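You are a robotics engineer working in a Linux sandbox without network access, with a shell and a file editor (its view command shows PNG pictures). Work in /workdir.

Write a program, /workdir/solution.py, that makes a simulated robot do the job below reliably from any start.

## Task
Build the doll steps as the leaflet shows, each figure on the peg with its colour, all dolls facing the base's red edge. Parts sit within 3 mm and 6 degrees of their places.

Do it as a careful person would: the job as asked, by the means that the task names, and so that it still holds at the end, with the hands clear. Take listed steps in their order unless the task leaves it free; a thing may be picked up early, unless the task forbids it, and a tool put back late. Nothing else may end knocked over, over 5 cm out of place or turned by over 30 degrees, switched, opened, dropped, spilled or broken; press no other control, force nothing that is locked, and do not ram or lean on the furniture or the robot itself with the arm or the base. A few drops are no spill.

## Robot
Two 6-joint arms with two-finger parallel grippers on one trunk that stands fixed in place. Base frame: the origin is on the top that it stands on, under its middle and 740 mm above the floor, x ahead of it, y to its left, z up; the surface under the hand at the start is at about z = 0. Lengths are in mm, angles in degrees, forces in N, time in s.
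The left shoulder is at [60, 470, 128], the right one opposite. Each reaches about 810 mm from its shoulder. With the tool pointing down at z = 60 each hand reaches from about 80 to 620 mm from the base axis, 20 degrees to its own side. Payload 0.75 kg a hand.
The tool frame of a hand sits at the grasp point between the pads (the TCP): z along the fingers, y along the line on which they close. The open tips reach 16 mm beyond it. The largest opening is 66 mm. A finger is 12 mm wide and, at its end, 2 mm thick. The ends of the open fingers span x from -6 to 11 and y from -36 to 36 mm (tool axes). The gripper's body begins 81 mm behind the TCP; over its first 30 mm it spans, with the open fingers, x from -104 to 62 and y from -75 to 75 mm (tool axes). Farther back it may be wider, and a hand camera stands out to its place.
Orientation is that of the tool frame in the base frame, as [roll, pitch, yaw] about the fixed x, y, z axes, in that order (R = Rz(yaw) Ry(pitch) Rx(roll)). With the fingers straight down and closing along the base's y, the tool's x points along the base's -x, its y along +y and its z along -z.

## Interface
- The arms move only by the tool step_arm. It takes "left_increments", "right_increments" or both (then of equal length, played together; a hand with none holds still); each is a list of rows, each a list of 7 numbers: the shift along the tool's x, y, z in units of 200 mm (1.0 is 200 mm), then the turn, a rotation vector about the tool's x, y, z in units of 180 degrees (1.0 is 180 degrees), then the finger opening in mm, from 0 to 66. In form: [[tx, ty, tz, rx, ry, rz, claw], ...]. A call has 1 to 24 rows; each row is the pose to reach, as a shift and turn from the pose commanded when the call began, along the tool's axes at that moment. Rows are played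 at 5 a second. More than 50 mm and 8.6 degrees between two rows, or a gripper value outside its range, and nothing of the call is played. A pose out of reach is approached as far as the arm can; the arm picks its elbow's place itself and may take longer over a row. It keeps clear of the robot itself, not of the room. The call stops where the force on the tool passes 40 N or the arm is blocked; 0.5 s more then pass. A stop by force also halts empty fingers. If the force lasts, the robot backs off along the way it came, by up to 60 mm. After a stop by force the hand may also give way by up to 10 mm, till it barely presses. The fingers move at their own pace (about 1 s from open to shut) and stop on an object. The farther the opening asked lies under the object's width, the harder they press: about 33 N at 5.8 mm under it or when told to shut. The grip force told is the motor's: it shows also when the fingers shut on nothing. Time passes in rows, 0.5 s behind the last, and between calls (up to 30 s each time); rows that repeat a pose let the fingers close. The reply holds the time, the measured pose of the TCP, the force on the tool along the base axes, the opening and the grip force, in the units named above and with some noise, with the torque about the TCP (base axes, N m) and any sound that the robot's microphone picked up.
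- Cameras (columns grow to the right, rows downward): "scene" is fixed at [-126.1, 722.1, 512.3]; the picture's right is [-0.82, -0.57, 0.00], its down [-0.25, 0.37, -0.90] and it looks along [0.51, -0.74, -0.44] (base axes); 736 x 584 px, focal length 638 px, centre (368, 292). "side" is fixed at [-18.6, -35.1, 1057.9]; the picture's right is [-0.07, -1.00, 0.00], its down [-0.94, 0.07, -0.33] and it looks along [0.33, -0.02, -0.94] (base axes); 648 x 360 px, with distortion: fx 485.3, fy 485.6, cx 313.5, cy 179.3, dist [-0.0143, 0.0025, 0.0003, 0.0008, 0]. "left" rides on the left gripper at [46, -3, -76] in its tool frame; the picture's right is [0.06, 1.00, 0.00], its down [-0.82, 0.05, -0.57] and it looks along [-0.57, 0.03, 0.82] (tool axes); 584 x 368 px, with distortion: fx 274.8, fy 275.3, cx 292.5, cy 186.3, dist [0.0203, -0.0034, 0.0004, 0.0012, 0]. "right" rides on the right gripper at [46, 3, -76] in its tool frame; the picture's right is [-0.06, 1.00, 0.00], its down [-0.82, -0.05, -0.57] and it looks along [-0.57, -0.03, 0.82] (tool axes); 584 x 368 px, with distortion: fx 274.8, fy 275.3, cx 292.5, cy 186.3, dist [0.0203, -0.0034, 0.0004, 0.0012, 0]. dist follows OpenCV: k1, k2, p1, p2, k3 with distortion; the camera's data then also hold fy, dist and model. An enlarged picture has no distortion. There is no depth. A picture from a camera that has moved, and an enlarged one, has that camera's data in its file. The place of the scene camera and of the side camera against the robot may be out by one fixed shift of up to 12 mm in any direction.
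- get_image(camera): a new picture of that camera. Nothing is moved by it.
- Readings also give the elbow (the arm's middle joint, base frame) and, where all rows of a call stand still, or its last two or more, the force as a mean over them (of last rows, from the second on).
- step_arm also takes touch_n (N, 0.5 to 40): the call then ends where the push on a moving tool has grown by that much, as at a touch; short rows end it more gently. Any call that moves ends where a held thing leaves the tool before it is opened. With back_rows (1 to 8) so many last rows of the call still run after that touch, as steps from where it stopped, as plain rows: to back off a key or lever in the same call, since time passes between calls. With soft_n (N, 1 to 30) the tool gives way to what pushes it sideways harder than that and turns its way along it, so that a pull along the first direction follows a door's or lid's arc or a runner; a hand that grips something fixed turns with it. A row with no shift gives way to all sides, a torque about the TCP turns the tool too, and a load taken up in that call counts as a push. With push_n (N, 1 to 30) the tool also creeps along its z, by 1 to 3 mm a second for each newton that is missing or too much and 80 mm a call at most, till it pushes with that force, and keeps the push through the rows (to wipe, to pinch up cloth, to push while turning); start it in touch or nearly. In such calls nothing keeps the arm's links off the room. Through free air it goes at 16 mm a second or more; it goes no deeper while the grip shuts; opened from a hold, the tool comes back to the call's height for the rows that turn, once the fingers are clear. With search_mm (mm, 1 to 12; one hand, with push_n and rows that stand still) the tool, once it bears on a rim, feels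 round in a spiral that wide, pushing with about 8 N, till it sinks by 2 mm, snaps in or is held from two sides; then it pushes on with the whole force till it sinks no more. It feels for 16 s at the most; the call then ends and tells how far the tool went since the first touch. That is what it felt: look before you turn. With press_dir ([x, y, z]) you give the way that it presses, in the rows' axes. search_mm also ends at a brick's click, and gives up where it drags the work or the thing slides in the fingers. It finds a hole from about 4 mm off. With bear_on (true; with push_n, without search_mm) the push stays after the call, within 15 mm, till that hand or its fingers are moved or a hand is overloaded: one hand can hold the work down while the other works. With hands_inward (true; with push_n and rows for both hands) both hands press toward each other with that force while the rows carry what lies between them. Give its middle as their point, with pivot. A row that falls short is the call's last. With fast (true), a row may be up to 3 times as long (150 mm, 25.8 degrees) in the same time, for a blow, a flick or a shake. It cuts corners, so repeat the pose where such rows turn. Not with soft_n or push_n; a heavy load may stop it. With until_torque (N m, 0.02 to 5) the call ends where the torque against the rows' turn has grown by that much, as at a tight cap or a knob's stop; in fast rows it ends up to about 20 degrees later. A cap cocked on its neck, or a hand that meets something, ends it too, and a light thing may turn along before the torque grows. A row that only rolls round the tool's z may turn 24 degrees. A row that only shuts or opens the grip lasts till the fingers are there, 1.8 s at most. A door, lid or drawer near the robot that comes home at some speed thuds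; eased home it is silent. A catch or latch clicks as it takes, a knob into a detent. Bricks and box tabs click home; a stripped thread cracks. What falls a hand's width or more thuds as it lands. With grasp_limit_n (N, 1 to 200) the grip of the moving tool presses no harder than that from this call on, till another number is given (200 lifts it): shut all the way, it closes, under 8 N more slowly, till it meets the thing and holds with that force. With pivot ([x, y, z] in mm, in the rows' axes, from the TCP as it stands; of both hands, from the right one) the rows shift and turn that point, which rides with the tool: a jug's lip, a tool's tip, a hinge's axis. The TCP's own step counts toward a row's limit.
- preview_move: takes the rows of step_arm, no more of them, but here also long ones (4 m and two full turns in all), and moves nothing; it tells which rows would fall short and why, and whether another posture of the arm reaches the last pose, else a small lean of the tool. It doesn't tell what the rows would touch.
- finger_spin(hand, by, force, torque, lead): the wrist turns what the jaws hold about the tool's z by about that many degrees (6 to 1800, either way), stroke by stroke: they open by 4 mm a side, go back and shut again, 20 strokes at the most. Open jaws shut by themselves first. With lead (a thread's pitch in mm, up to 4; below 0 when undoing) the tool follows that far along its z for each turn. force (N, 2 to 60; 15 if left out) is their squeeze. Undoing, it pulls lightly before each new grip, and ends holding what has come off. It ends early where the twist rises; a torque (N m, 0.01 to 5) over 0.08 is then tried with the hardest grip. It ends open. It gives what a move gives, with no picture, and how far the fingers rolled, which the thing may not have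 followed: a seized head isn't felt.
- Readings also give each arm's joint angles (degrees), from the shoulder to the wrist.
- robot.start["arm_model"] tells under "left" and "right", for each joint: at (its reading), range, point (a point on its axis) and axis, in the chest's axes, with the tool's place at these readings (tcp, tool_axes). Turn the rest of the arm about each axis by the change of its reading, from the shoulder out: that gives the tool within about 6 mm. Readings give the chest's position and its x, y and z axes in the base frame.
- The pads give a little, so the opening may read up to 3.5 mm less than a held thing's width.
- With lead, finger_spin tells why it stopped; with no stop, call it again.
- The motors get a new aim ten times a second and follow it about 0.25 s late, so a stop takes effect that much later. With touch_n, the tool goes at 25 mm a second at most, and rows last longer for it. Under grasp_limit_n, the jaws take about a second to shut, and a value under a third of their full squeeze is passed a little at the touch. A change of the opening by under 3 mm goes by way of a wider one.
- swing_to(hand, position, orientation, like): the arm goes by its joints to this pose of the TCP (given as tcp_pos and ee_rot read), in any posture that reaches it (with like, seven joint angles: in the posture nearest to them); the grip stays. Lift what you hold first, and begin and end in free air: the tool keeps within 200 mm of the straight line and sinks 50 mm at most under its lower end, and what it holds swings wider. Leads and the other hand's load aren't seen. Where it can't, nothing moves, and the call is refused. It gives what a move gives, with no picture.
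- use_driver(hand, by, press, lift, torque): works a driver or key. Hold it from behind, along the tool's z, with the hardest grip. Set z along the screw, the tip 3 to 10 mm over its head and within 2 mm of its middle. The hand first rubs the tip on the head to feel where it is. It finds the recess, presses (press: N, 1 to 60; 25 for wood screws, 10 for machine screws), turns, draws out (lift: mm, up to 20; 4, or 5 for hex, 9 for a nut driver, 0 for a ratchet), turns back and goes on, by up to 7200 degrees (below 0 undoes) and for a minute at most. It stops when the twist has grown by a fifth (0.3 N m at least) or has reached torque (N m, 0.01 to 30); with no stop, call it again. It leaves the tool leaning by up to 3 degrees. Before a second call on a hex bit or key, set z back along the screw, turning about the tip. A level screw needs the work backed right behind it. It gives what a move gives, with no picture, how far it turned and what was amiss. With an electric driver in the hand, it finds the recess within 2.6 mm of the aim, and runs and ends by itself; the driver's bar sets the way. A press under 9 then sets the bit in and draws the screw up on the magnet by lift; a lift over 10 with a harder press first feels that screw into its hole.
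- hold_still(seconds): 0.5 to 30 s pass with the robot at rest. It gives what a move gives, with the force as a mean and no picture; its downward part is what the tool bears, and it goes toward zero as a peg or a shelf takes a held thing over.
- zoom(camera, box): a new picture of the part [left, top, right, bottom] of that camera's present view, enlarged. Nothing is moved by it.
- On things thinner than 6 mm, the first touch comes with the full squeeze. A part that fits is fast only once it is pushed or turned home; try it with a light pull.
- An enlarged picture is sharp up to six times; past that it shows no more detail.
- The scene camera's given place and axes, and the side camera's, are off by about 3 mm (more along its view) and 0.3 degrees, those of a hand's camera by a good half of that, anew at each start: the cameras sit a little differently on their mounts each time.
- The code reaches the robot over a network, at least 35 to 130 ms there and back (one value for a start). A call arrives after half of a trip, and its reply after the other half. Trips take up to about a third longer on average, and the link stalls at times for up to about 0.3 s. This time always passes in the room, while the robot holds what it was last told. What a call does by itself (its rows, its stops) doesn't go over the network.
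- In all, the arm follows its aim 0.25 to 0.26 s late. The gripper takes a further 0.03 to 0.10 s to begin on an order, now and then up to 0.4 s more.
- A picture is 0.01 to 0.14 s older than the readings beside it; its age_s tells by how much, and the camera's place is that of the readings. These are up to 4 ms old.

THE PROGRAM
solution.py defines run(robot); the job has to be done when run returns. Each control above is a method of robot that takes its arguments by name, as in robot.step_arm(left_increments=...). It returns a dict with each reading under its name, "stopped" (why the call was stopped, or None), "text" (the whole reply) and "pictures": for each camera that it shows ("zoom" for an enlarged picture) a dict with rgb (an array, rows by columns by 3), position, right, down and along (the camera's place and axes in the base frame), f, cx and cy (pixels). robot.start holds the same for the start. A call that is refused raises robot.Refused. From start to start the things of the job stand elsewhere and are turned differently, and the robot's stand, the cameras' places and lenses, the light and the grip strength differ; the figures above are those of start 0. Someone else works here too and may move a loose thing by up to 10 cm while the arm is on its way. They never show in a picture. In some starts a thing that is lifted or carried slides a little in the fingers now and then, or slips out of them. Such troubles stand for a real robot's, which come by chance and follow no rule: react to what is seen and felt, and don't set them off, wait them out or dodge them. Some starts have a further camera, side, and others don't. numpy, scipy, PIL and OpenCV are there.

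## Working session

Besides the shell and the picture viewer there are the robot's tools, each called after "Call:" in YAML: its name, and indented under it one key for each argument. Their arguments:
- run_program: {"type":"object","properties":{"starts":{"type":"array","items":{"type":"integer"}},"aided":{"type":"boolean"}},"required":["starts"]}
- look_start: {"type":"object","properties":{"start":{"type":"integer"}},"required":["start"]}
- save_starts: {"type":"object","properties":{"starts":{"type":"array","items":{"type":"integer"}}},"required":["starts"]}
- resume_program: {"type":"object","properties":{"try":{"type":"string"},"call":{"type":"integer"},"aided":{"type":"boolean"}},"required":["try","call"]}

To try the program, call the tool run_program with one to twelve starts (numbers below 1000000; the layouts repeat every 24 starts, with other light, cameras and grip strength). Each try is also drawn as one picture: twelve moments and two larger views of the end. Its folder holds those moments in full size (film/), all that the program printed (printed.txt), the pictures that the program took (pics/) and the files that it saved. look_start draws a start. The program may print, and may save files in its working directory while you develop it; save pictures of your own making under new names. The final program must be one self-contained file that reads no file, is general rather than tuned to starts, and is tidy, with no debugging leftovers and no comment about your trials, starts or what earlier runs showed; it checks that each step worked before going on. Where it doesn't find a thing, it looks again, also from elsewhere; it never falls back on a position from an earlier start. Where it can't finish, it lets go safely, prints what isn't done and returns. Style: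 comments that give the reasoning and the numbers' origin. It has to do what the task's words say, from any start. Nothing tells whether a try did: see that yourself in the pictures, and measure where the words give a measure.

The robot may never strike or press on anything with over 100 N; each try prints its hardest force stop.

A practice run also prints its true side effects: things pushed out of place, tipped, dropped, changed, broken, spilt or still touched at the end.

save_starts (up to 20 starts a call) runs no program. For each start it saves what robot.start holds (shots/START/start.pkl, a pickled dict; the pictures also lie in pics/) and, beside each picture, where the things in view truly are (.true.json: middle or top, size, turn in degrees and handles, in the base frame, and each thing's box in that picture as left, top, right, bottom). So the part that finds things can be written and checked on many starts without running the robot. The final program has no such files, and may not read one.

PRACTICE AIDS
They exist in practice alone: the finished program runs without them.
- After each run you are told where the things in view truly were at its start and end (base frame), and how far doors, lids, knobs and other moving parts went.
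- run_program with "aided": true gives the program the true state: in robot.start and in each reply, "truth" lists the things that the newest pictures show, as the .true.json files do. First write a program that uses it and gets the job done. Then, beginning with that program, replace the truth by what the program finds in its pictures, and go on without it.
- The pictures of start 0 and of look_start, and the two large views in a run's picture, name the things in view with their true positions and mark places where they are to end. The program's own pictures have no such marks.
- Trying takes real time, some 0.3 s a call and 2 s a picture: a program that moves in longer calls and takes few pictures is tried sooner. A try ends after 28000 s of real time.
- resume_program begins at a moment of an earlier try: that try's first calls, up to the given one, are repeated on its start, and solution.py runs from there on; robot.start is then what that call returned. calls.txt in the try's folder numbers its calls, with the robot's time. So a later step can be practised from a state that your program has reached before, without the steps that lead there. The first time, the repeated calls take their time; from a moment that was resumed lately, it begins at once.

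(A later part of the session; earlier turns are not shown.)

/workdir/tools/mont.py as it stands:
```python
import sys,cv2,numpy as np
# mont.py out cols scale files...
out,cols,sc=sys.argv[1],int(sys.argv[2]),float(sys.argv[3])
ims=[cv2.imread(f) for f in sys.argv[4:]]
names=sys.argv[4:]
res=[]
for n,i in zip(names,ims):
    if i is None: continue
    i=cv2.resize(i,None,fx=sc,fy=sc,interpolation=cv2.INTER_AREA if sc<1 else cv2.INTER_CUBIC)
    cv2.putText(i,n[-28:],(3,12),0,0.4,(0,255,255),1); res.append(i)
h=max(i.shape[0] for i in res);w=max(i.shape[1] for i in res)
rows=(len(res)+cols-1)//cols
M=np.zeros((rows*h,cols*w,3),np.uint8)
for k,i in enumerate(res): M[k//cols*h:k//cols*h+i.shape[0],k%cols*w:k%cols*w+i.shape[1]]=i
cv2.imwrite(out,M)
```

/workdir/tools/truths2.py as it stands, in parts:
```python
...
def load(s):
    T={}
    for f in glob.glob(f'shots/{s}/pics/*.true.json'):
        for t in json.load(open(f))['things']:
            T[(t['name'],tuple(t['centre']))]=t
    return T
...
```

View /workdir/view/a.png

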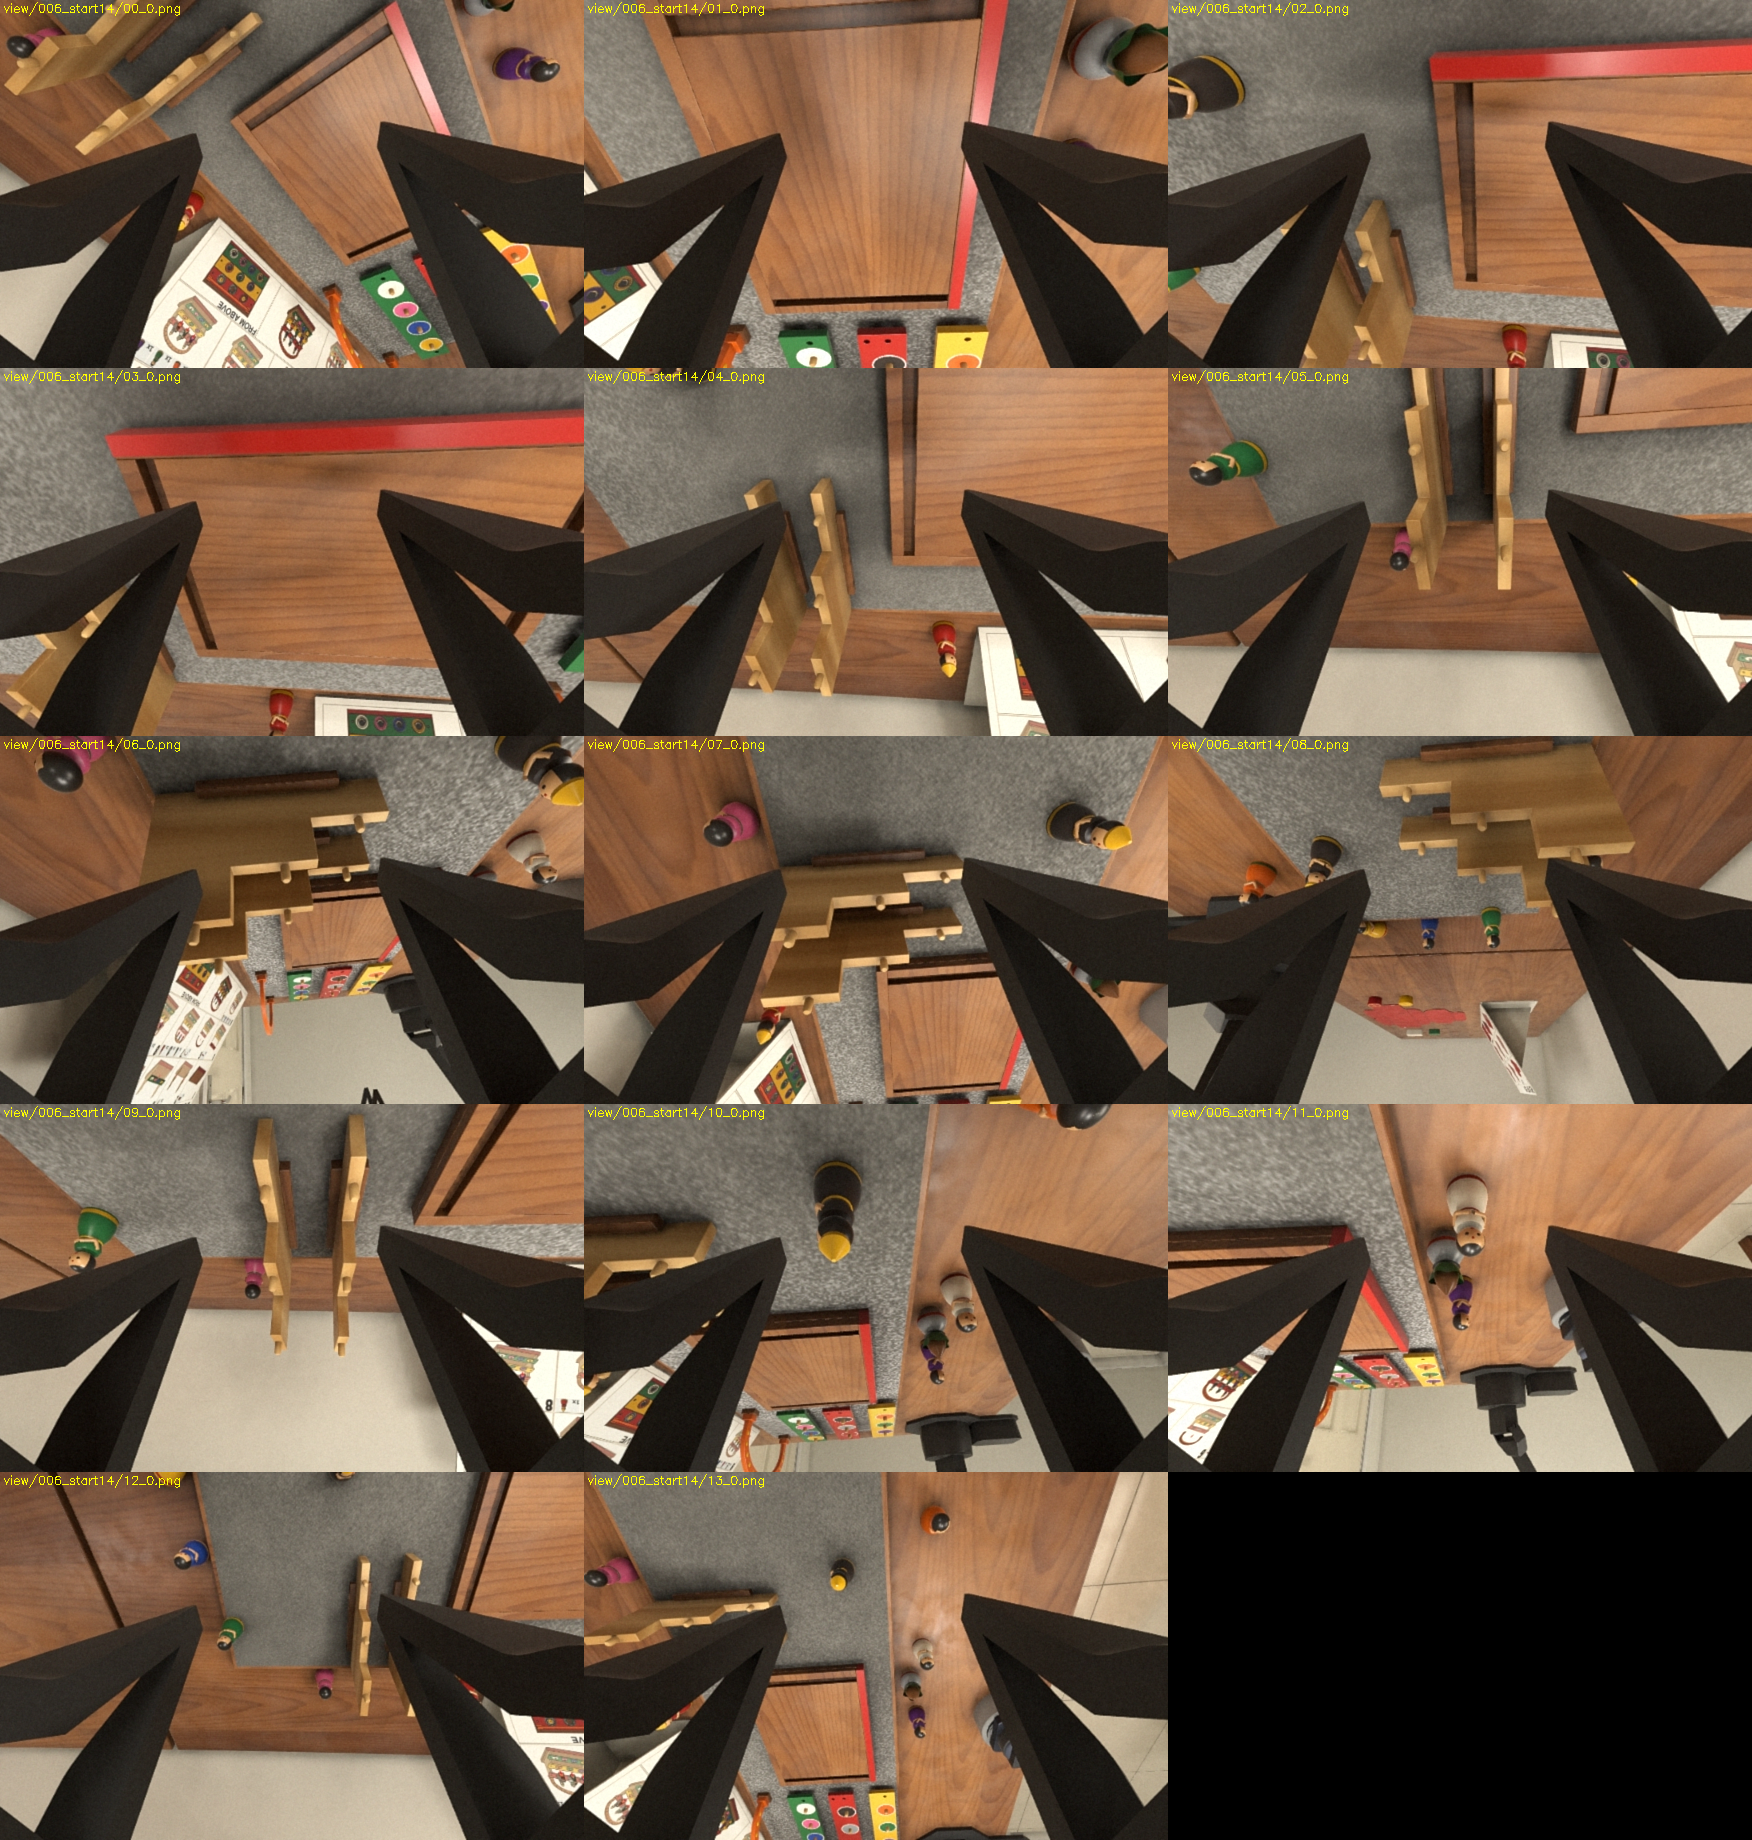

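View /workdir/view/b.png

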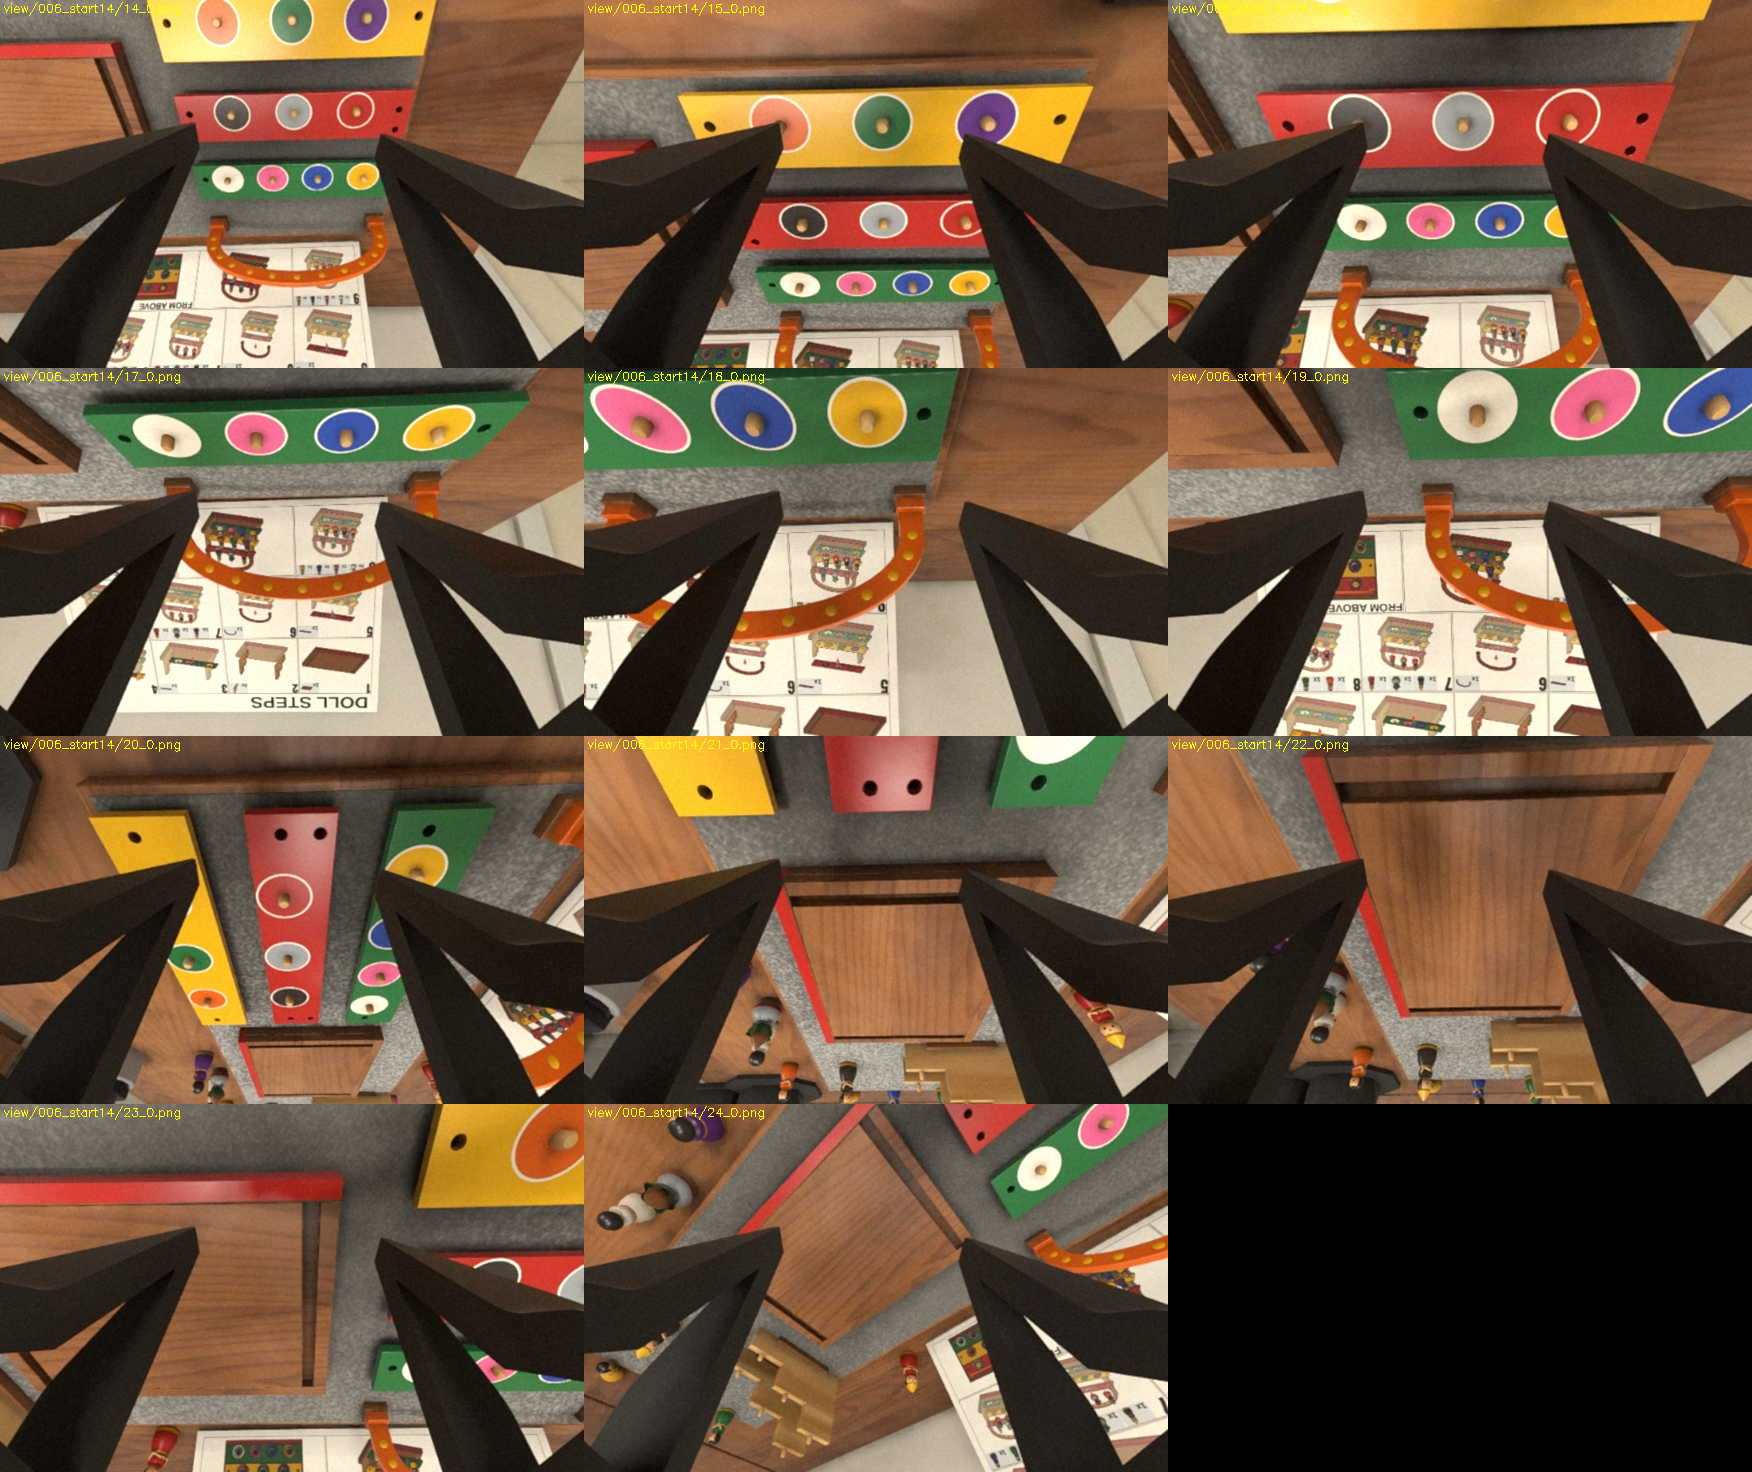

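```bash
cd /workdir; python3 tools/mont.py view/a.png 3 1 view/006_start15/{01,02,04,05,06,07,09,10,11,18,19,21}_1.png
```

```text
(no output)
```

View /workdir/view/a.png

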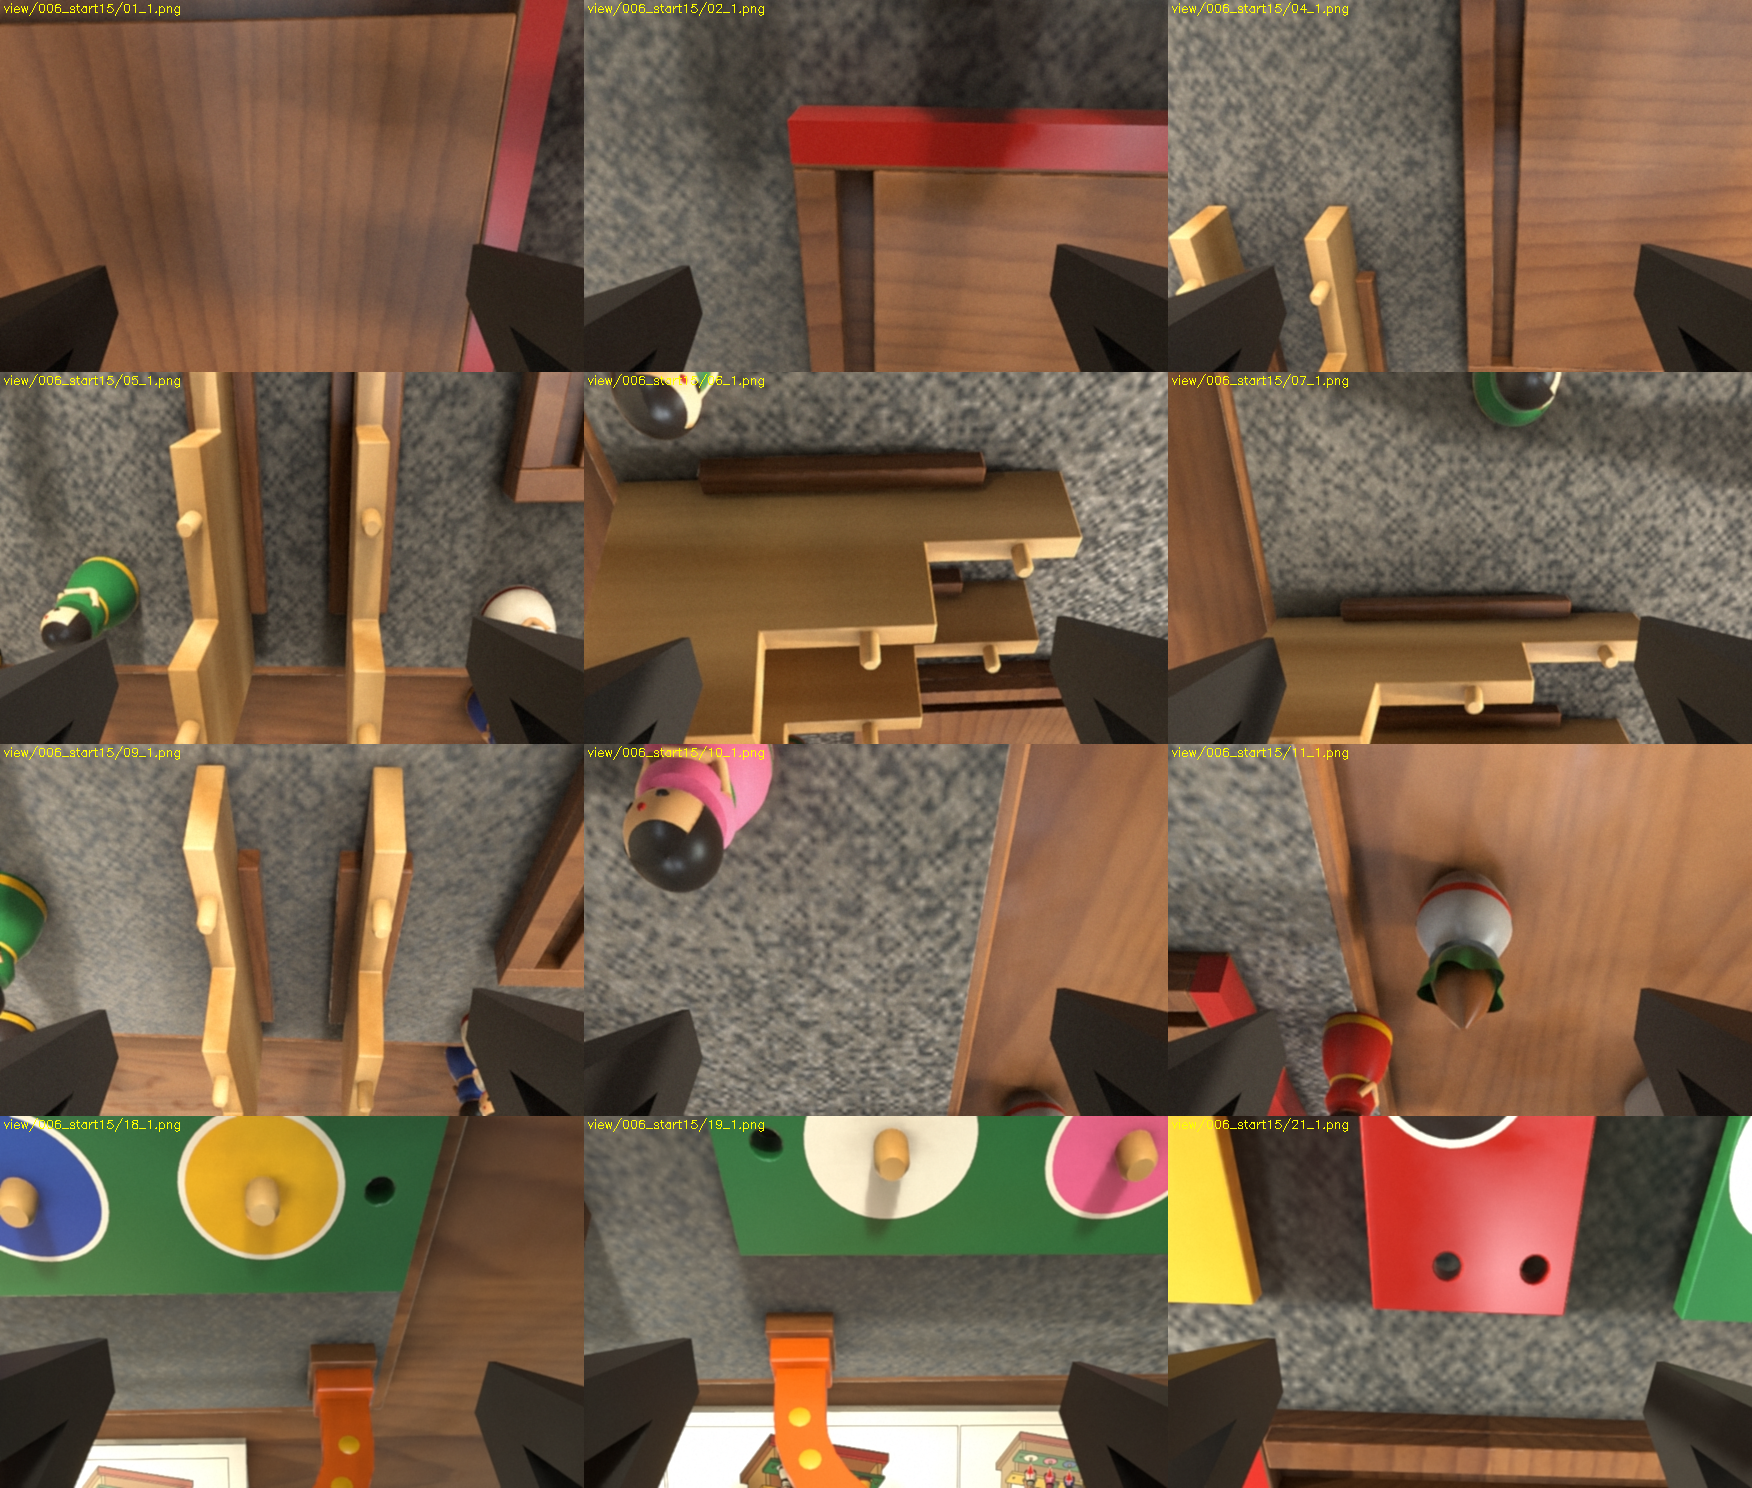

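```bash
cd /workdir; cat > tools/bp.py <<'E'
import json,numpy as np
np.set_printoptions(precision=1,suppress=True,linewidth=200)
def bp(f,u,v,ax,val):
    c=json.load(open(f));d=np.array(c['along'])+np.array(c['right'])*(u-c['cx'])/c['f']+np.array(c['down'])*(v-c['cy'])/c['f']
    p=np.array(c['position']);return p+d*(val-p[ax])/d[ax]
R='runs/004_start18/pics/%03d_zoom.json'
def m(k,col,row,pts,ax,val,name,o):
    print(name,[ (bp(R%k,(u-662*col)/.9,(v-526*row)/.9,ax,val)-o).round(1).tolist() for u,v in pts])
m(7,0,0,[(135,121),(280,133),(278,229),(422,340),(571,355),(139,394),(224,122),(224,94),(514,345),(514,315)],1,-202.5,'side',[438,0,18])
m(7,0,0,[(211,390),(477,420),(212,412)],1,-194,'rail',[438,0,18])
m(9,2,0,[(1378,343),(1486,366),(1563,44),(1649,55),(1454,337),(1609,62),(1478,294),(1521,217),(1559,150),(1593,89),(1435,294),(1520,294)],2,35,'green',[414,273,0])
m(9,2,0,[(1556,378),(1671,403),(1701,66),(1792,80),(1585,365),(1634,376),(1714,80),(1753,86),(1664,303),(1701,212),(1733,134)],2,35,'red',[330,273,0])
m(9,2,0,[(1745,421),(1869,448),(1826,417),(1904,111),(1846,340),(1870,244),(1891,162)],2,35,'yel',[246,274,0])
m(10,0,1,[(45,814),(583,896),(148,657),(612,717),(164,669),(180,671),(74,812),(94,816),(570,721),(589,723),(540,882),(562,886)],2,38,'base',[320,-12,0])
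m(8,1,0,[(838,480),(878,495),(912,462),(833,500),(881,520),(924,482),(1087,140),(1122,146),(1081,160),(1130,168)],2,30,'arch',[414,273,0])
E
python3 tools/bp.py
cat > tools/ortho.py <<'E'
import sys,pickle,cv2,numpy as np
s,cam,z=sys.argv[1],sys.argv[2],float(sys.argv[3])
p=pickle.load(open(f'shots/{s}/start.pkl','rb'))['pictures'][cam]
X,Y=np.meshgrid(np.arange(720,-60,-.7),np.arange(620,-620,-.7),indexing='ij')
P=np.stack([X,Y,np.full_like(X,z)],-1)-p['position']
x=P@p['right']/(P@p['along']);y=P@p['down']/(P@p['along'])
if 'dist' in p:
    k1,k2,p1,p2,_=p['dist'];r=x*x+y*y;k=1+k1*r+k2*r*r;x,y=x*k+2*p1*x*y+p2*(r+2*x*x),y*k+p1*(r+2*y*y)+2*p2*x*y
I=cv2.remap(p['rgb'][...,::-1].copy(),(x*p['f']+p['cx']-.5).astype('f'),(y*p.get('fy',p['f'])+p['cy']-.5).astype('f'),cv2.INTER_CUBIC)
for x in range(0,720,100): r=int((720-x)/.7);I[r,::4]=255;cv2.putText(I,str(x),(0,r),0,.5,(0,255,255))
for y in range(-600,620,100): c=int((620-y)/.7);I[::4,c]=255;cv2.putText(I,str(y),(c,12),0,.5,(0,255,255))
cv2.imwrite('view/a.png',I)
E
python3 tools/ortho.py 14 side 18
```

```text
side [[82.6, -202.5, 111.5], [29.2, -202.5, 112.3], [29.8, -202.5, 76.4], [-23.9, -202.5, 39.8], [-78.0, -202.5, 40.5], [83.1, -202.5, 5.4], [49.6, -202.5, 114.3], [49.6, -202.5, 124.5], [-57.4, -202.5, 41.9], [-56.9, -202.5, 53.3]]
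rail [[52.6, -194.0, 14.5], [-46.8, -194.0, 15.1], [52.3, -194.0, 5.7]]
green [[28.7, 118.3, 35.0], [-22.3, 118.2, 35.0], [29.4, -129.5, 35.0], [-21.8, -132.1, 35.0], [-2.1, 105.8, 35.0], [-1.9, -119.1, 35.0], [-2.0, 77.4, 35.0], [-1.8, 21.2, 35.0], [-1.8, -34.5, 35.0], [-1.5, -91.5, 35.0], [17.0, 82.7, 35.0], [-20.6, 72.1, 35.0]]
red [[30.1, 116.5, 35.0], [-21.2, 116.7, 35.0], [30.7, -129.4, 35.0], [-21.7, -129.9, 35.0], [20.6, 106.0, 35.0], [-1.8, 106.3, 35.0], [20.2, -118.0, 35.0], [-2.0, -118.3, 35.0], [-1.8, 59.8, 35.0], [-1.8, -6.5, 35.0], [-1.8, -72.5, 35.0]]
yel [[30.5, 116.8, 35.0], [-21.4, 117.0, 35.0], [-1.5, 105.5, 35.0], [-2.0, -118.6, 35.0], [-1.8, 59.4, 35.0], [-1.7, -6.7, 35.0], [-1.9, -72.4, 35.0]]
base [[134.4, 79.2, 38.0], [-123.4, 81.9, 38.0], [133.7, -100.7, 38.0], [-123.3, -98.2, 38.0], [120.9, -88.6, 38.0], [111.7, -88.6, 38.0], [121.4, 73.6, 38.0], [110.9, 74.5, 38.0], [-102.3, -87.6, 38.0], [-112.1, -88.0, 38.0], [-103.4, 75.4, 38.0], [-113.4, 76.1, 38.0]]
arch [[95.4, 110.0, 30.0], [77.8, 112.9, 30.0], [74.1, 94.3, 30.0], [92.1, 119.6, 30.0], [70.8, 123.8, 30.0], [65.1, 102.5, 30.0], [96.7, -120.6, 30.0], [79.3, -120.3, 30.0], [92.9, -104.6, 30.0], [69.0, -104.6, 30.0]]
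```

View /workdir/view/a.png

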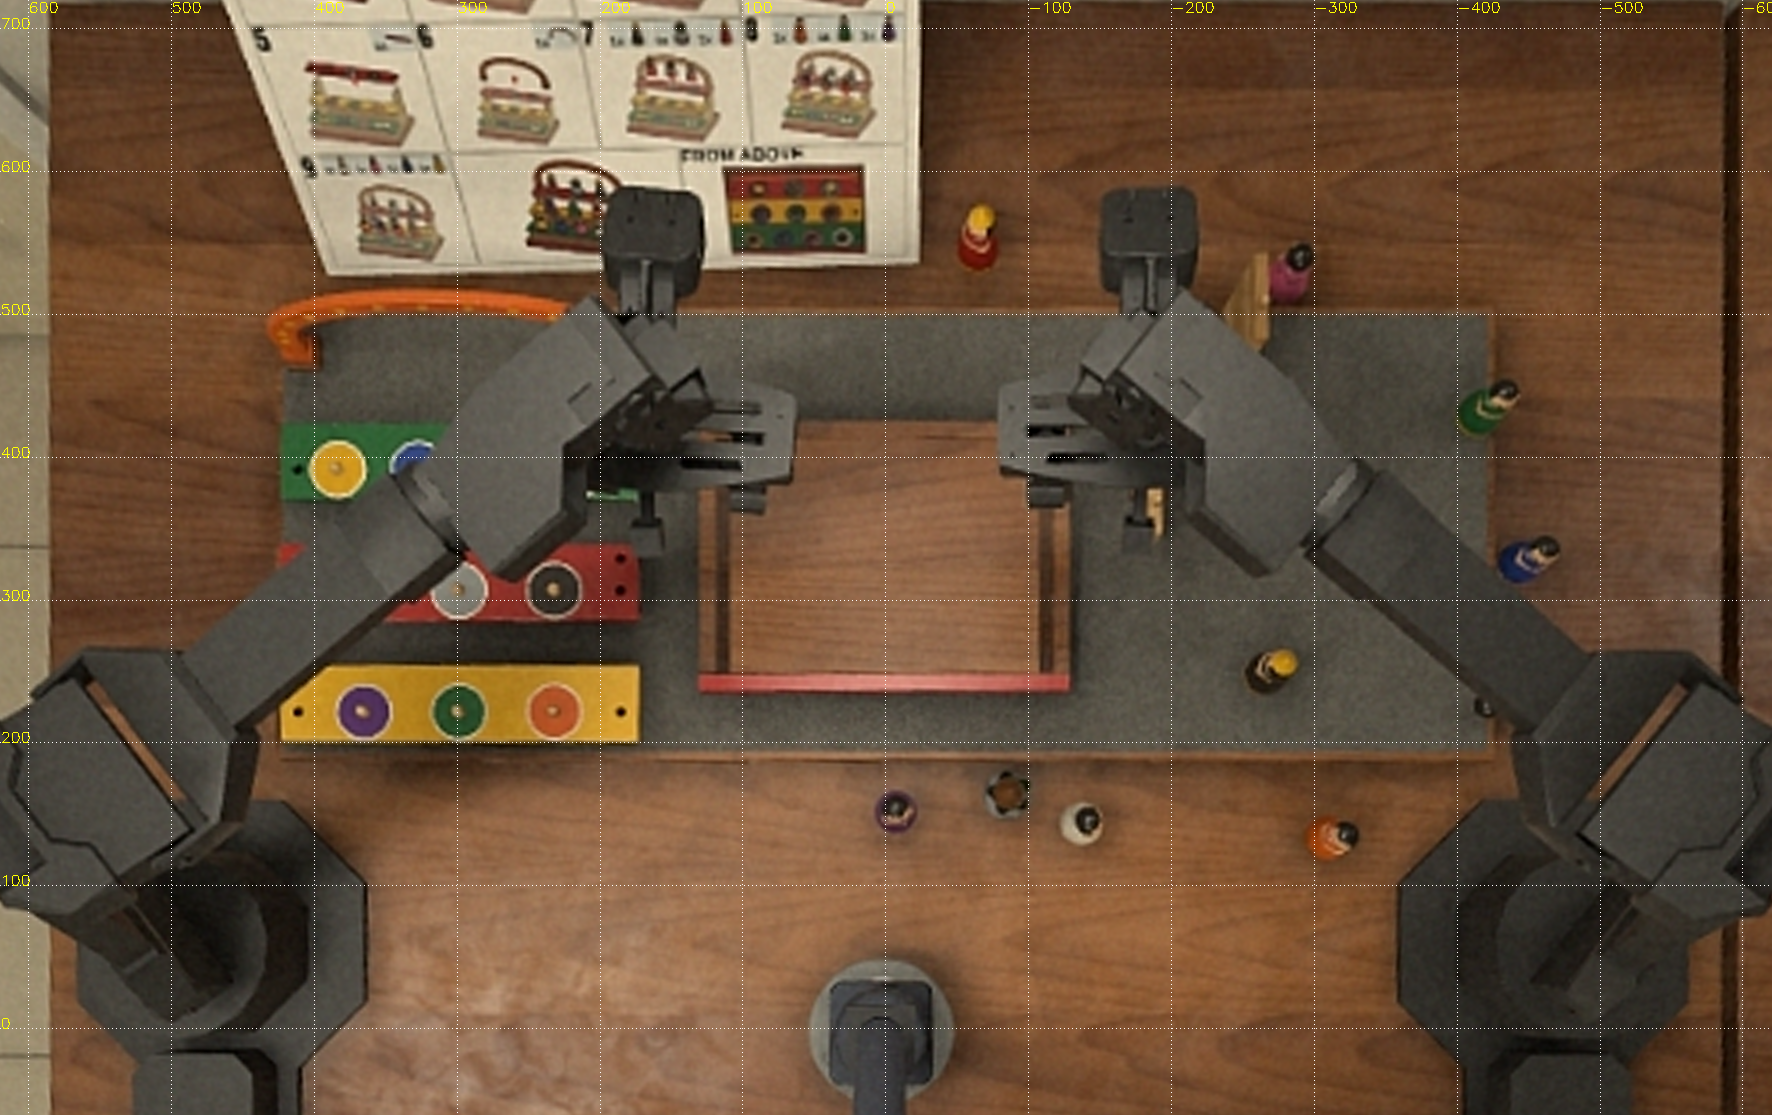

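```bash
mkdir -p /workdir/src; cd /workdir/src; cat > a_math.py <<'E'
import cv2
import numpy as np
from scipy.ndimage import gaussian_filter1d
from scipy.spatial.transform import Rotation

cv2.setNumThreads(1)

# --------------------------------------------------------------------------------------
# Poses: 4 x 4 matrices, lengths in mm, angles in radians (DEG converts).
# --------------------------------------------------------------------------------------
DEG = np.pi / 180


def rot_x(a):
    c, s = np.cos(a), np.sin(a)
    return np.array([[1.0, 0, 0], [0, c, -s], [0, s, c]])


def rot_y(a):
    c, s = np.cos(a), np.sin(a)
    return np.array([[c, 0, s], [0, 1.0, 0], [-s, 0, c]])


def rot_z(a):
    c, s = np.cos(a), np.sin(a)
    return np.array([[c, -s, 0], [s, c, 0], [0, 0, 1.0]])


def pose(R=None, p=(0, 0, 0)):
    T = np.eye(4)
    if R is not None:
        T[:3, :3] = R
    T[:3, 3] = p
    return T


def shift(x=0.0, y=0.0, z=0.0):
    return pose(None, (x, y, z))


def flat(x, y, z, yaw):
    """The pose of something that stands level."""
    return pose(rot_z(yaw), (x, y, z))


def inv(T):
    return pose(T[:3, :3].T, -T[:3, :3].T @ T[:3, 3])


def apply(T, points):
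    return np.asarray(points, float) @ T[:3, :3].T + T[:3, 3]


def small(x):
    """Six numbers (shift, rotation vector) as a pose."""
    return pose(cv2.Rodrigues(np.array(x[3:6], float))[0], x[:3])


def six(T):
    """The inverse of small()."""
    return np.r_[T[:3, 3], Rotation.from_matrix(T[:3, :3]).as_rotvec()]


def between(A, B, share):
    """The pose at that share of the straight way from A to B."""
    return A @ small(six(inv(A) @ B) * share)


def gap(A, B):
    """How far two poses lie apart, as (mm, degrees)."""
    x = six(inv(A) @ B)
    return np.linalg.norm(x[:3]), np.linalg.norm(x[3:]) / DEG


def yaw_of(T):
    return np.arctan2(T[1, 0] - T[0, 1], T[0, 0] + T[1, 1])


def wrap(a):
    return (a + np.pi) % (2 * np.pi) - np.pi


def unit(v):
    return v / (np.linalg.norm(v, axis=-1, keepdims=True) + 1e-12)


def spread(mm, degrees):
    """Six standard deviations, for shifts along and turns about x, y and z."""
    return np.r_[np.broadcast_to(mm, 3), np.broadcast_to(degrees, 3) * DEG].astype(float)
E
cat > b_shape.py <<'E'
from a_math import *

# --------------------------------------------------------------------------------------
# Shapes: unions of boxes and upright cone sections. One model serves to predict the edges
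# that a camera sees, to tell what hides what, and to keep the hands clear.
# --------------------------------------------------------------------------------------
(NOTHING, WOOD, PALE, FELT, RED, GREEN, YELLOW, ORANGE, WHITE, PINK, BLUE, PURPLE, BLACK, GREY,
 SKIN, HOLE) = range(16)


class Shape:
    def __init__(self):
        self.boxes, self.cones = [], []

    def box(self, paint, xs, ys, zs, frame=np.eye(4)):
        ends = np.array([xs, ys, zs], float)
        self.boxes.append((paint, frame @ shift(*ends.mean(1)), abs(ends[:, 1] - ends[:, 0]) / 2))
        return self

    def lathe(self, x, y, profile):
        """A turned solid. Each (z, radius, paint) begins a section that ends at the next."""
        for (z0, r0, paint), (z1, r1, _) in zip(profile, profile[1:]):
            if z1 > z0:
                self.cones.append((paint, x, y, z0, z1, r0, r1))
        return self

    def disc(self, paint, x, y, z0, z1, radius):
        return self.lathe(x, y, [(z0, radius, paint), (z1, radius, paint)])

    def done(self):
        """Tabulates the solids, and points 1 mm apart along all their edges."""
        self.paint = np.array([b[0] for b in self.boxes] + [c[0] for c in self.cones], int)
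        self.R = np.array([b[1][:3, :3] for b in self.boxes]).reshape(-1, 3, 3)
        self.middle = np.array([b[1][:3, 3] for b in self.boxes]).reshape(-1, 3)
        self.half = np.array([b[2] for b in self.boxes]).reshape(-1, 3)
        self.cone = np.array([c[1:] for c in self.cones], float).reshape(-1, 6).T
        points, along = [], []
        for _, T, half in self.boxes:
            for axis in range(3):
                n = int(2 * half[axis] + 0.63)
                for a, b in ((1, 1), (1, -1), (-1, 1), (-1, -1)):
                    p = np.tile(np.roll([0, a, b], axis) * half, (n, 1))
                    p[:, axis] = ((np.arange(n) + 0.5) / n * 2 - 1) * half[axis]
                    points.append(apply(T, p))
                    along.append(np.tile(T[:3, axis], (n, 1)))
        rims = {(x, y, z, r) for _, x, y, z0, z1, r0, r1 in self.cones for z, r in ((z0, r0), (z1, r1))}
        for x, y, z, r in sorted(rims):
            a = np.linspace(0, 2 * np.pi, int(6.3 * r + 0.63), endpoint=False)
            points.append(np.c_[x + r * np.cos(a), y + r * np.sin(a), np.full(len(a), z)])
            along.append(np.c_[-np.sin(a), np.cos(a), 0 * a])
        self.points, self.along = np.vstack(points), np.vstack(along)
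        self.lo, self.hi = self.points.min(0), self.points.max(0)
        self.centre, self.radius = (self.lo + self.hi) / 2, np.linalg.norm(self.hi - self.lo) / 2
        return self

    def edges(self, eye):
        """Edge points and their directions, with the cones' outlines as seen from the eye."""
        x, y, z0, z1, r0, r1 = self.cone
        points, along = [self.points], [self.along]
        slope = (r1 - r0) / (z1 - z0)
        cosine = (r0 + slope * (eye[2] - z0)) / (np.hypot(eye[0] - x, eye[1] - y) + 1e-9)
        length = np.hypot(z1 - z0, r1 - r0)
        for i in np.flatnonzero((abs(cosine) < 1) & (length > 0.9)):
            n = int(length[i] + 0.63)
            t = (np.arange(n)[:, None] + 0.5) / n
            for sign in (1, -1):
                a = np.arctan2(eye[1] - y[i], eye[0] - x[i]) + sign * np.arccos(cosine[i])
                p = np.array([x[i] + r0[i] * np.cos(a), y[i] + r0[i] * np.sin(a), z0[i]])
                q = np.array([x[i] + r1[i] * np.cos(a), y[i] + r1[i] * np.sin(a), z1[i]])
                points.append(p + t * (q - p))
                along.append(np.tile((q - p) / length[i], (n, 1)))
        return np.vstack(points), np.vstack(along)

    def cast(self, eye, rays):
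        """Where rays from the eye first hit: distance (inf if not), paint, surface normal."""
        hits, rows = [], np.arange(len(rays))
        with np.errstate(divide="ignore", invalid="ignore"):
            if self.boxes:
                o = np.einsum("mji,mj->im", self.R, eye - self.middle)
                d = [rays @ self.R[:, :, k].T + 1e-12 for k in range(3)]
                enter = [(-np.sign(d[k]) * self.half[:, k] - o[k]) / d[k] for k in range(3)]
                leave = [enter[k] + 2 * self.half[:, k] / abs(d[k]) for k in range(3)]
                t = np.maximum(np.maximum(enter[0], enter[1]), enter[2])
                hits.append(np.where((t > 0) & (t <= np.minimum(np.minimum(leave[0], leave[1]), leave[2])),
                                     t, np.inf))
            if self.cones:
                x, y, z0, z1, r0, r1 = self.cone
                slope = (r1 - r0) / (z1 - z0)
                ox, oy, radius = eye[0] - x, eye[1] - y, r0 + slope * (eye[2] - z0)
                dx, dy, dz = rays[:, :1], rays[:, 1:2], rays[:, 2:] + 1e-12
                a = dx * dx + dy * dy - (slope * dz) ** 2
                b = ox * dx + oy * dy - radius * slope * dz
                wall = (-b - np.sqrt(b * b - a * (ox * ox + oy * oy - radius * radius))) / a
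                z = eye[2] + wall * dz
                wall = np.where((z >= z0) & (z <= z1) & (wall > 0), wall, np.inf)
                lid = (np.where(dz < 0, z1, z0) - eye[2]) / dz
                inside = (ox + lid * dx) ** 2 + (oy + lid * dy) ** 2 <= np.where(dz < 0, r1, r0) ** 2
                lid = np.where(inside & (lid > 0), lid, np.inf)
                hits.append(np.minimum(wall, lid))
        hits = np.hstack(hits)
        first = hits.argmin(1)
        t = hits[rows, first]
        normal = np.zeros((len(rays), 3))
        i = np.flatnonzero(np.isfinite(t) & (first < len(self.boxes)))
        if len(i):
            normal[i] = self.R[first[i], :, np.argmax([e[i, first[i]] for e in enter], 0)]
        i = np.flatnonzero(np.isfinite(t) & (first >= len(self.boxes)))
        if len(i):
            c = first[i] - len(self.boxes)
            out = unit(eye[:2] + t[i, None] * rays[i, :2] - np.c_[x[c], y[c]])
            normal[i] = np.where((lid[i, c] < wall[i, c])[:, None], [0, 0, 1.0], unit(np.c_[out, -slope[c]]))
        normal *= -np.sign(np.sum(normal * rays, 1, keepdims=True))
        return t, np.where(np.isfinite(t), self.paint[first], NOTHING), normal

    def distance(self, points):
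        """The distance of each point from the shape, below zero inside it."""
        parts = []
        if self.boxes:
            offset = np.einsum("mji,mj->im", self.R, self.middle)
            d = [abs(points @ self.R[:, :, k].T - offset[k]) - self.half[:, k] for k in range(3)]
            parts.append(np.sqrt(sum(np.maximum(e, 0) ** 2 for e in d))
                         + np.minimum(np.maximum(np.maximum(d[0], d[1]), d[2]), 0))
        if self.cones:
            x, y, z0, z1, r0, r1 = self.cone
            z = points[:, 2:]
            radius = r0 + (r1 - r0) * np.clip((z - z0) / (z1 - z0), 0, 1)
            dr = np.hypot(points[:, :1] - x, points[:, 1:2] - y) - radius
            dz = np.maximum(z0 - z, z - z1)
            parts.append(np.hypot(np.maximum(dr, 0), np.maximum(dz, 0)) + np.minimum(np.maximum(dr, dz), 0))
        return np.hstack(parts).min(1)


class Body:
    """A shape at a pose in the base frame."""

    def __init__(self, name, shape, T):
        self.name, self.shape, self.T = name, shape, T

    def at(self, T):
        return Body(self.name, self.shape, T)


def cast(bodies, eye, rays):
    """Shape.cast over many bodies, with unit rays in the base frame."""
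    t, paint, normal = np.full(len(rays), np.inf), np.zeros(len(rays), int), np.zeros((len(rays), 3))
    for body in bodies:
        R = body.T[:3, :3]
        o, d = R.T @ (eye - body.T[:3, 3]), rays @ R + 1e-12
        a, b = (body.shape.lo - 0.5 - o) / d, (body.shape.hi + 0.5 - o) / d
        enter, leave = np.minimum(a, b).max(1), np.maximum(a, b).min(1)
        i = np.flatnonzero((enter < leave) & (leave > 0) & (enter < t))
        if len(i):
            ti, pi, ni = body.shape.cast(o, d[i])
            nearer = ti < t[i]
            i = i[nearer]
            t[i], paint[i], normal[i] = ti[nearer], pi[nearer], ni[nearer] @ R.T
    return t, paint, normal
E
cat > ../tools/pmodel.py <<'E'
import sys;sys.path.insert(0,'/workdir/src')
from b_shape import *
D=dict(bx=128.,by=93.,bh=20.,gy=81.5,gy2=81.5,g0=107.,g1=117.,gd=10.,rh=20.,rx=128.,
 st=4.5,sy=81.,s1=27.,s2=27.,h1=34.,h2=70.,h3=106.,d1=-60.,d2=-6.,d3=48.,dr=3.,dh=13.,
 tx=124.,ty=26.,th=8.,hx=112.,hy=-6.,ay=16.,hr=3.5,p1=28.,p2=84.,p3=66.,py=-6.,R1=19.2,R0=17.6,pr=3.6,ph=8.,
 tf=-142.,tb=176.,tl=-427.,tr=427.,rim=6.,railx=50.,rail0=5.,rail1=11.,railh=8.,
 aa=112.,ab=100.,az=12.,aw=8.,at=4.5,fx=10.,fy=8.,fh=10.,ky=12.,kx=13.,kh=10.,ay0=150.,tz=9.)
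def base(d):
    s=Shape();g=d
    s.box(RED,(-g['rx'],g['rx']),(-g['by'],-g['gy']),(0,g['rh']))
    s.box(WOOD,(-g['bx'],g['bx']),(g['gy2'],g['by']),(0,g['bh']))
    ys=(-g['gy'],g['gy2'])
    s.box(WOOD,(-g['g0'],g['g0']),ys,(0,g['bh']))
    for k in(-1,1):
        s.box(WOOD,(k*g['g0'],k*g['g1']),ys,(0,g['bh']-g['gd']));s.box(WOOD,(k*g['g1'],k*g['bx']),ys,(0,g['bh']))
    return s.done()
def side(g):
    s=Shape();ys=[-g['sy'],-g['s1'],g['s2'],g['sy']]
    for i in range(3):
        h=g['h%d'%(i+1)];s.box(PALE,(-g['st'],g['st']),ys[i:i+2],(0,h))
        s.lathe(0,g['d%d'%(i+1)],[(h,g['dr'],PALE),(h+g['dh']-3,g['dr'],PALE),(h+g['dh'],g['dr']-1.3,PALE)])
    return s.done()
def tread(g,c):
    s=Shape();h=g['th'];s.box(c,(-g['tx'],g['tx']),(-g['ty'],g['ty']),(0,h))
    P={GREEN:zip([-g['p2'],-g['p1'],g['p1'],g['p2']],[YELLOW,BLUE,PINK,WHITE]),YELLOW:zip([-g['p3'],0,g['p3']],[PURPLE,GREEN,ORANGE]),RED:zip([-g['p3'],0,g['p3']],[RED,GREY,BLACK])}[c]
    for x,m in P:
        s.disc(WHITE,x,g['py'],h,h+.02,g['R1']).disc(m,x,g['py'],h+.02,h+.04,g['R0'])
        s.lathe(x,g['py'],[(h,g['pr'],PALE),(h+g['ph']-2.5,g['pr'],PALE),(h+g['ph'],g['pr']-1.2,PALE)])
    for k in(-1,1):
        for y in [g['hy']]+([g['ay']] if c==RED else []): s.disc(HOLE,k*g['hx'],y,h,h+.02,g['hr'])
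    return s.done()
def tray(g):
    s=Shape();s.box(WOOD,(g['tl'],g['tr']),(g['tf'],g['tb']),(0,17.5));r=g['rim']
    s.box(FELT,(g['tl']+r,g['tr']-r),(g['tf']+r,g['tb']-r),(17,18))
    for x in (185,240):
        for k in(-1,1): s.box(WOOD,(x+k*g['rail0'],x+k*g['rail1']),(92-g['railx'],92+g['railx']),(18,18+g['railh']))
    for x in(-295-112,-295+112): s.box(WOOD,(x-g['kx'],x+g['kx']),(g['ay0']-g['ky'],g['ay0']+g['ky']),(18,18+g['kh']))
    return s.done()
def arch(g):
    s=Shape();a=np.linspace(0,np.pi,25);c=np.c_[g['aa']*np.cos(a),g['az']+g['ab']*np.sin(a)]
    for p,q in zip(c,c[1:]):
        m=(p+q)/2;L=np.linalg.norm(q-p)/2+.3
        s.box(ORANGE,(-L,L),(-g['at'],g['at']),(-g['aw'],g['aw']),pose(rot_y(-np.arctan2(*(q-p)[::-1])),(m[0],0,m[1])))
    for x in(-112,112): s.box(ORANGE,(x-g['fx'],x+g['fx']),(-g['fy'],g['fy']),(0,g['fh']))
    return s.done()
def scene(g,K=flat(329,-2,0,-90*DEG)):
    S=side(g)
    return [Body('tray',tray(g),K),Body('base',base(g),K@shift(0,0,18)),Body('s1',S,K@shift(185,92,18)),Body('s2',S,K@shift(240,92,18)),
      Body('green',tread(g,GREEN),K@shift(-295,66,18+g['tz'])),Body('red',tread(g,RED),K@shift(-295,-18,18+g['tz'])),Body('yellow',tread(g,YELLOW),K@shift(-295,-102,18+g['tz'])),
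      Body('arch',arch(g),K@shift(-295,g['ay0'],18+g['kh']))]
E
cd /workdir; python3 - <<'E'
import cv2,numpy as np,pickle
# colour statistics are looked at later; here: finger mask for wide open fingers
for h,idx in(('right',range(14)),('left',range(14,25))):
    m=np.max([cv2.imread(f'view/006_start{s}/{i:02d}_0.png').max(2) for s in(14,) for i in idx],0)
    m2=np.percentile([cv2.imread(f'view/006_start{s}/{i:02d}_0.png').max(2) for s in(14,15) for i in idx],70,axis=0)
    cv2.imwrite(f'view/mask_{h}.png',(m2<85).astype('uint8')*255)
E
python3 tools/mont.py view/a.png 2 1 view/mask_*.png
```

```text
(no output)
```

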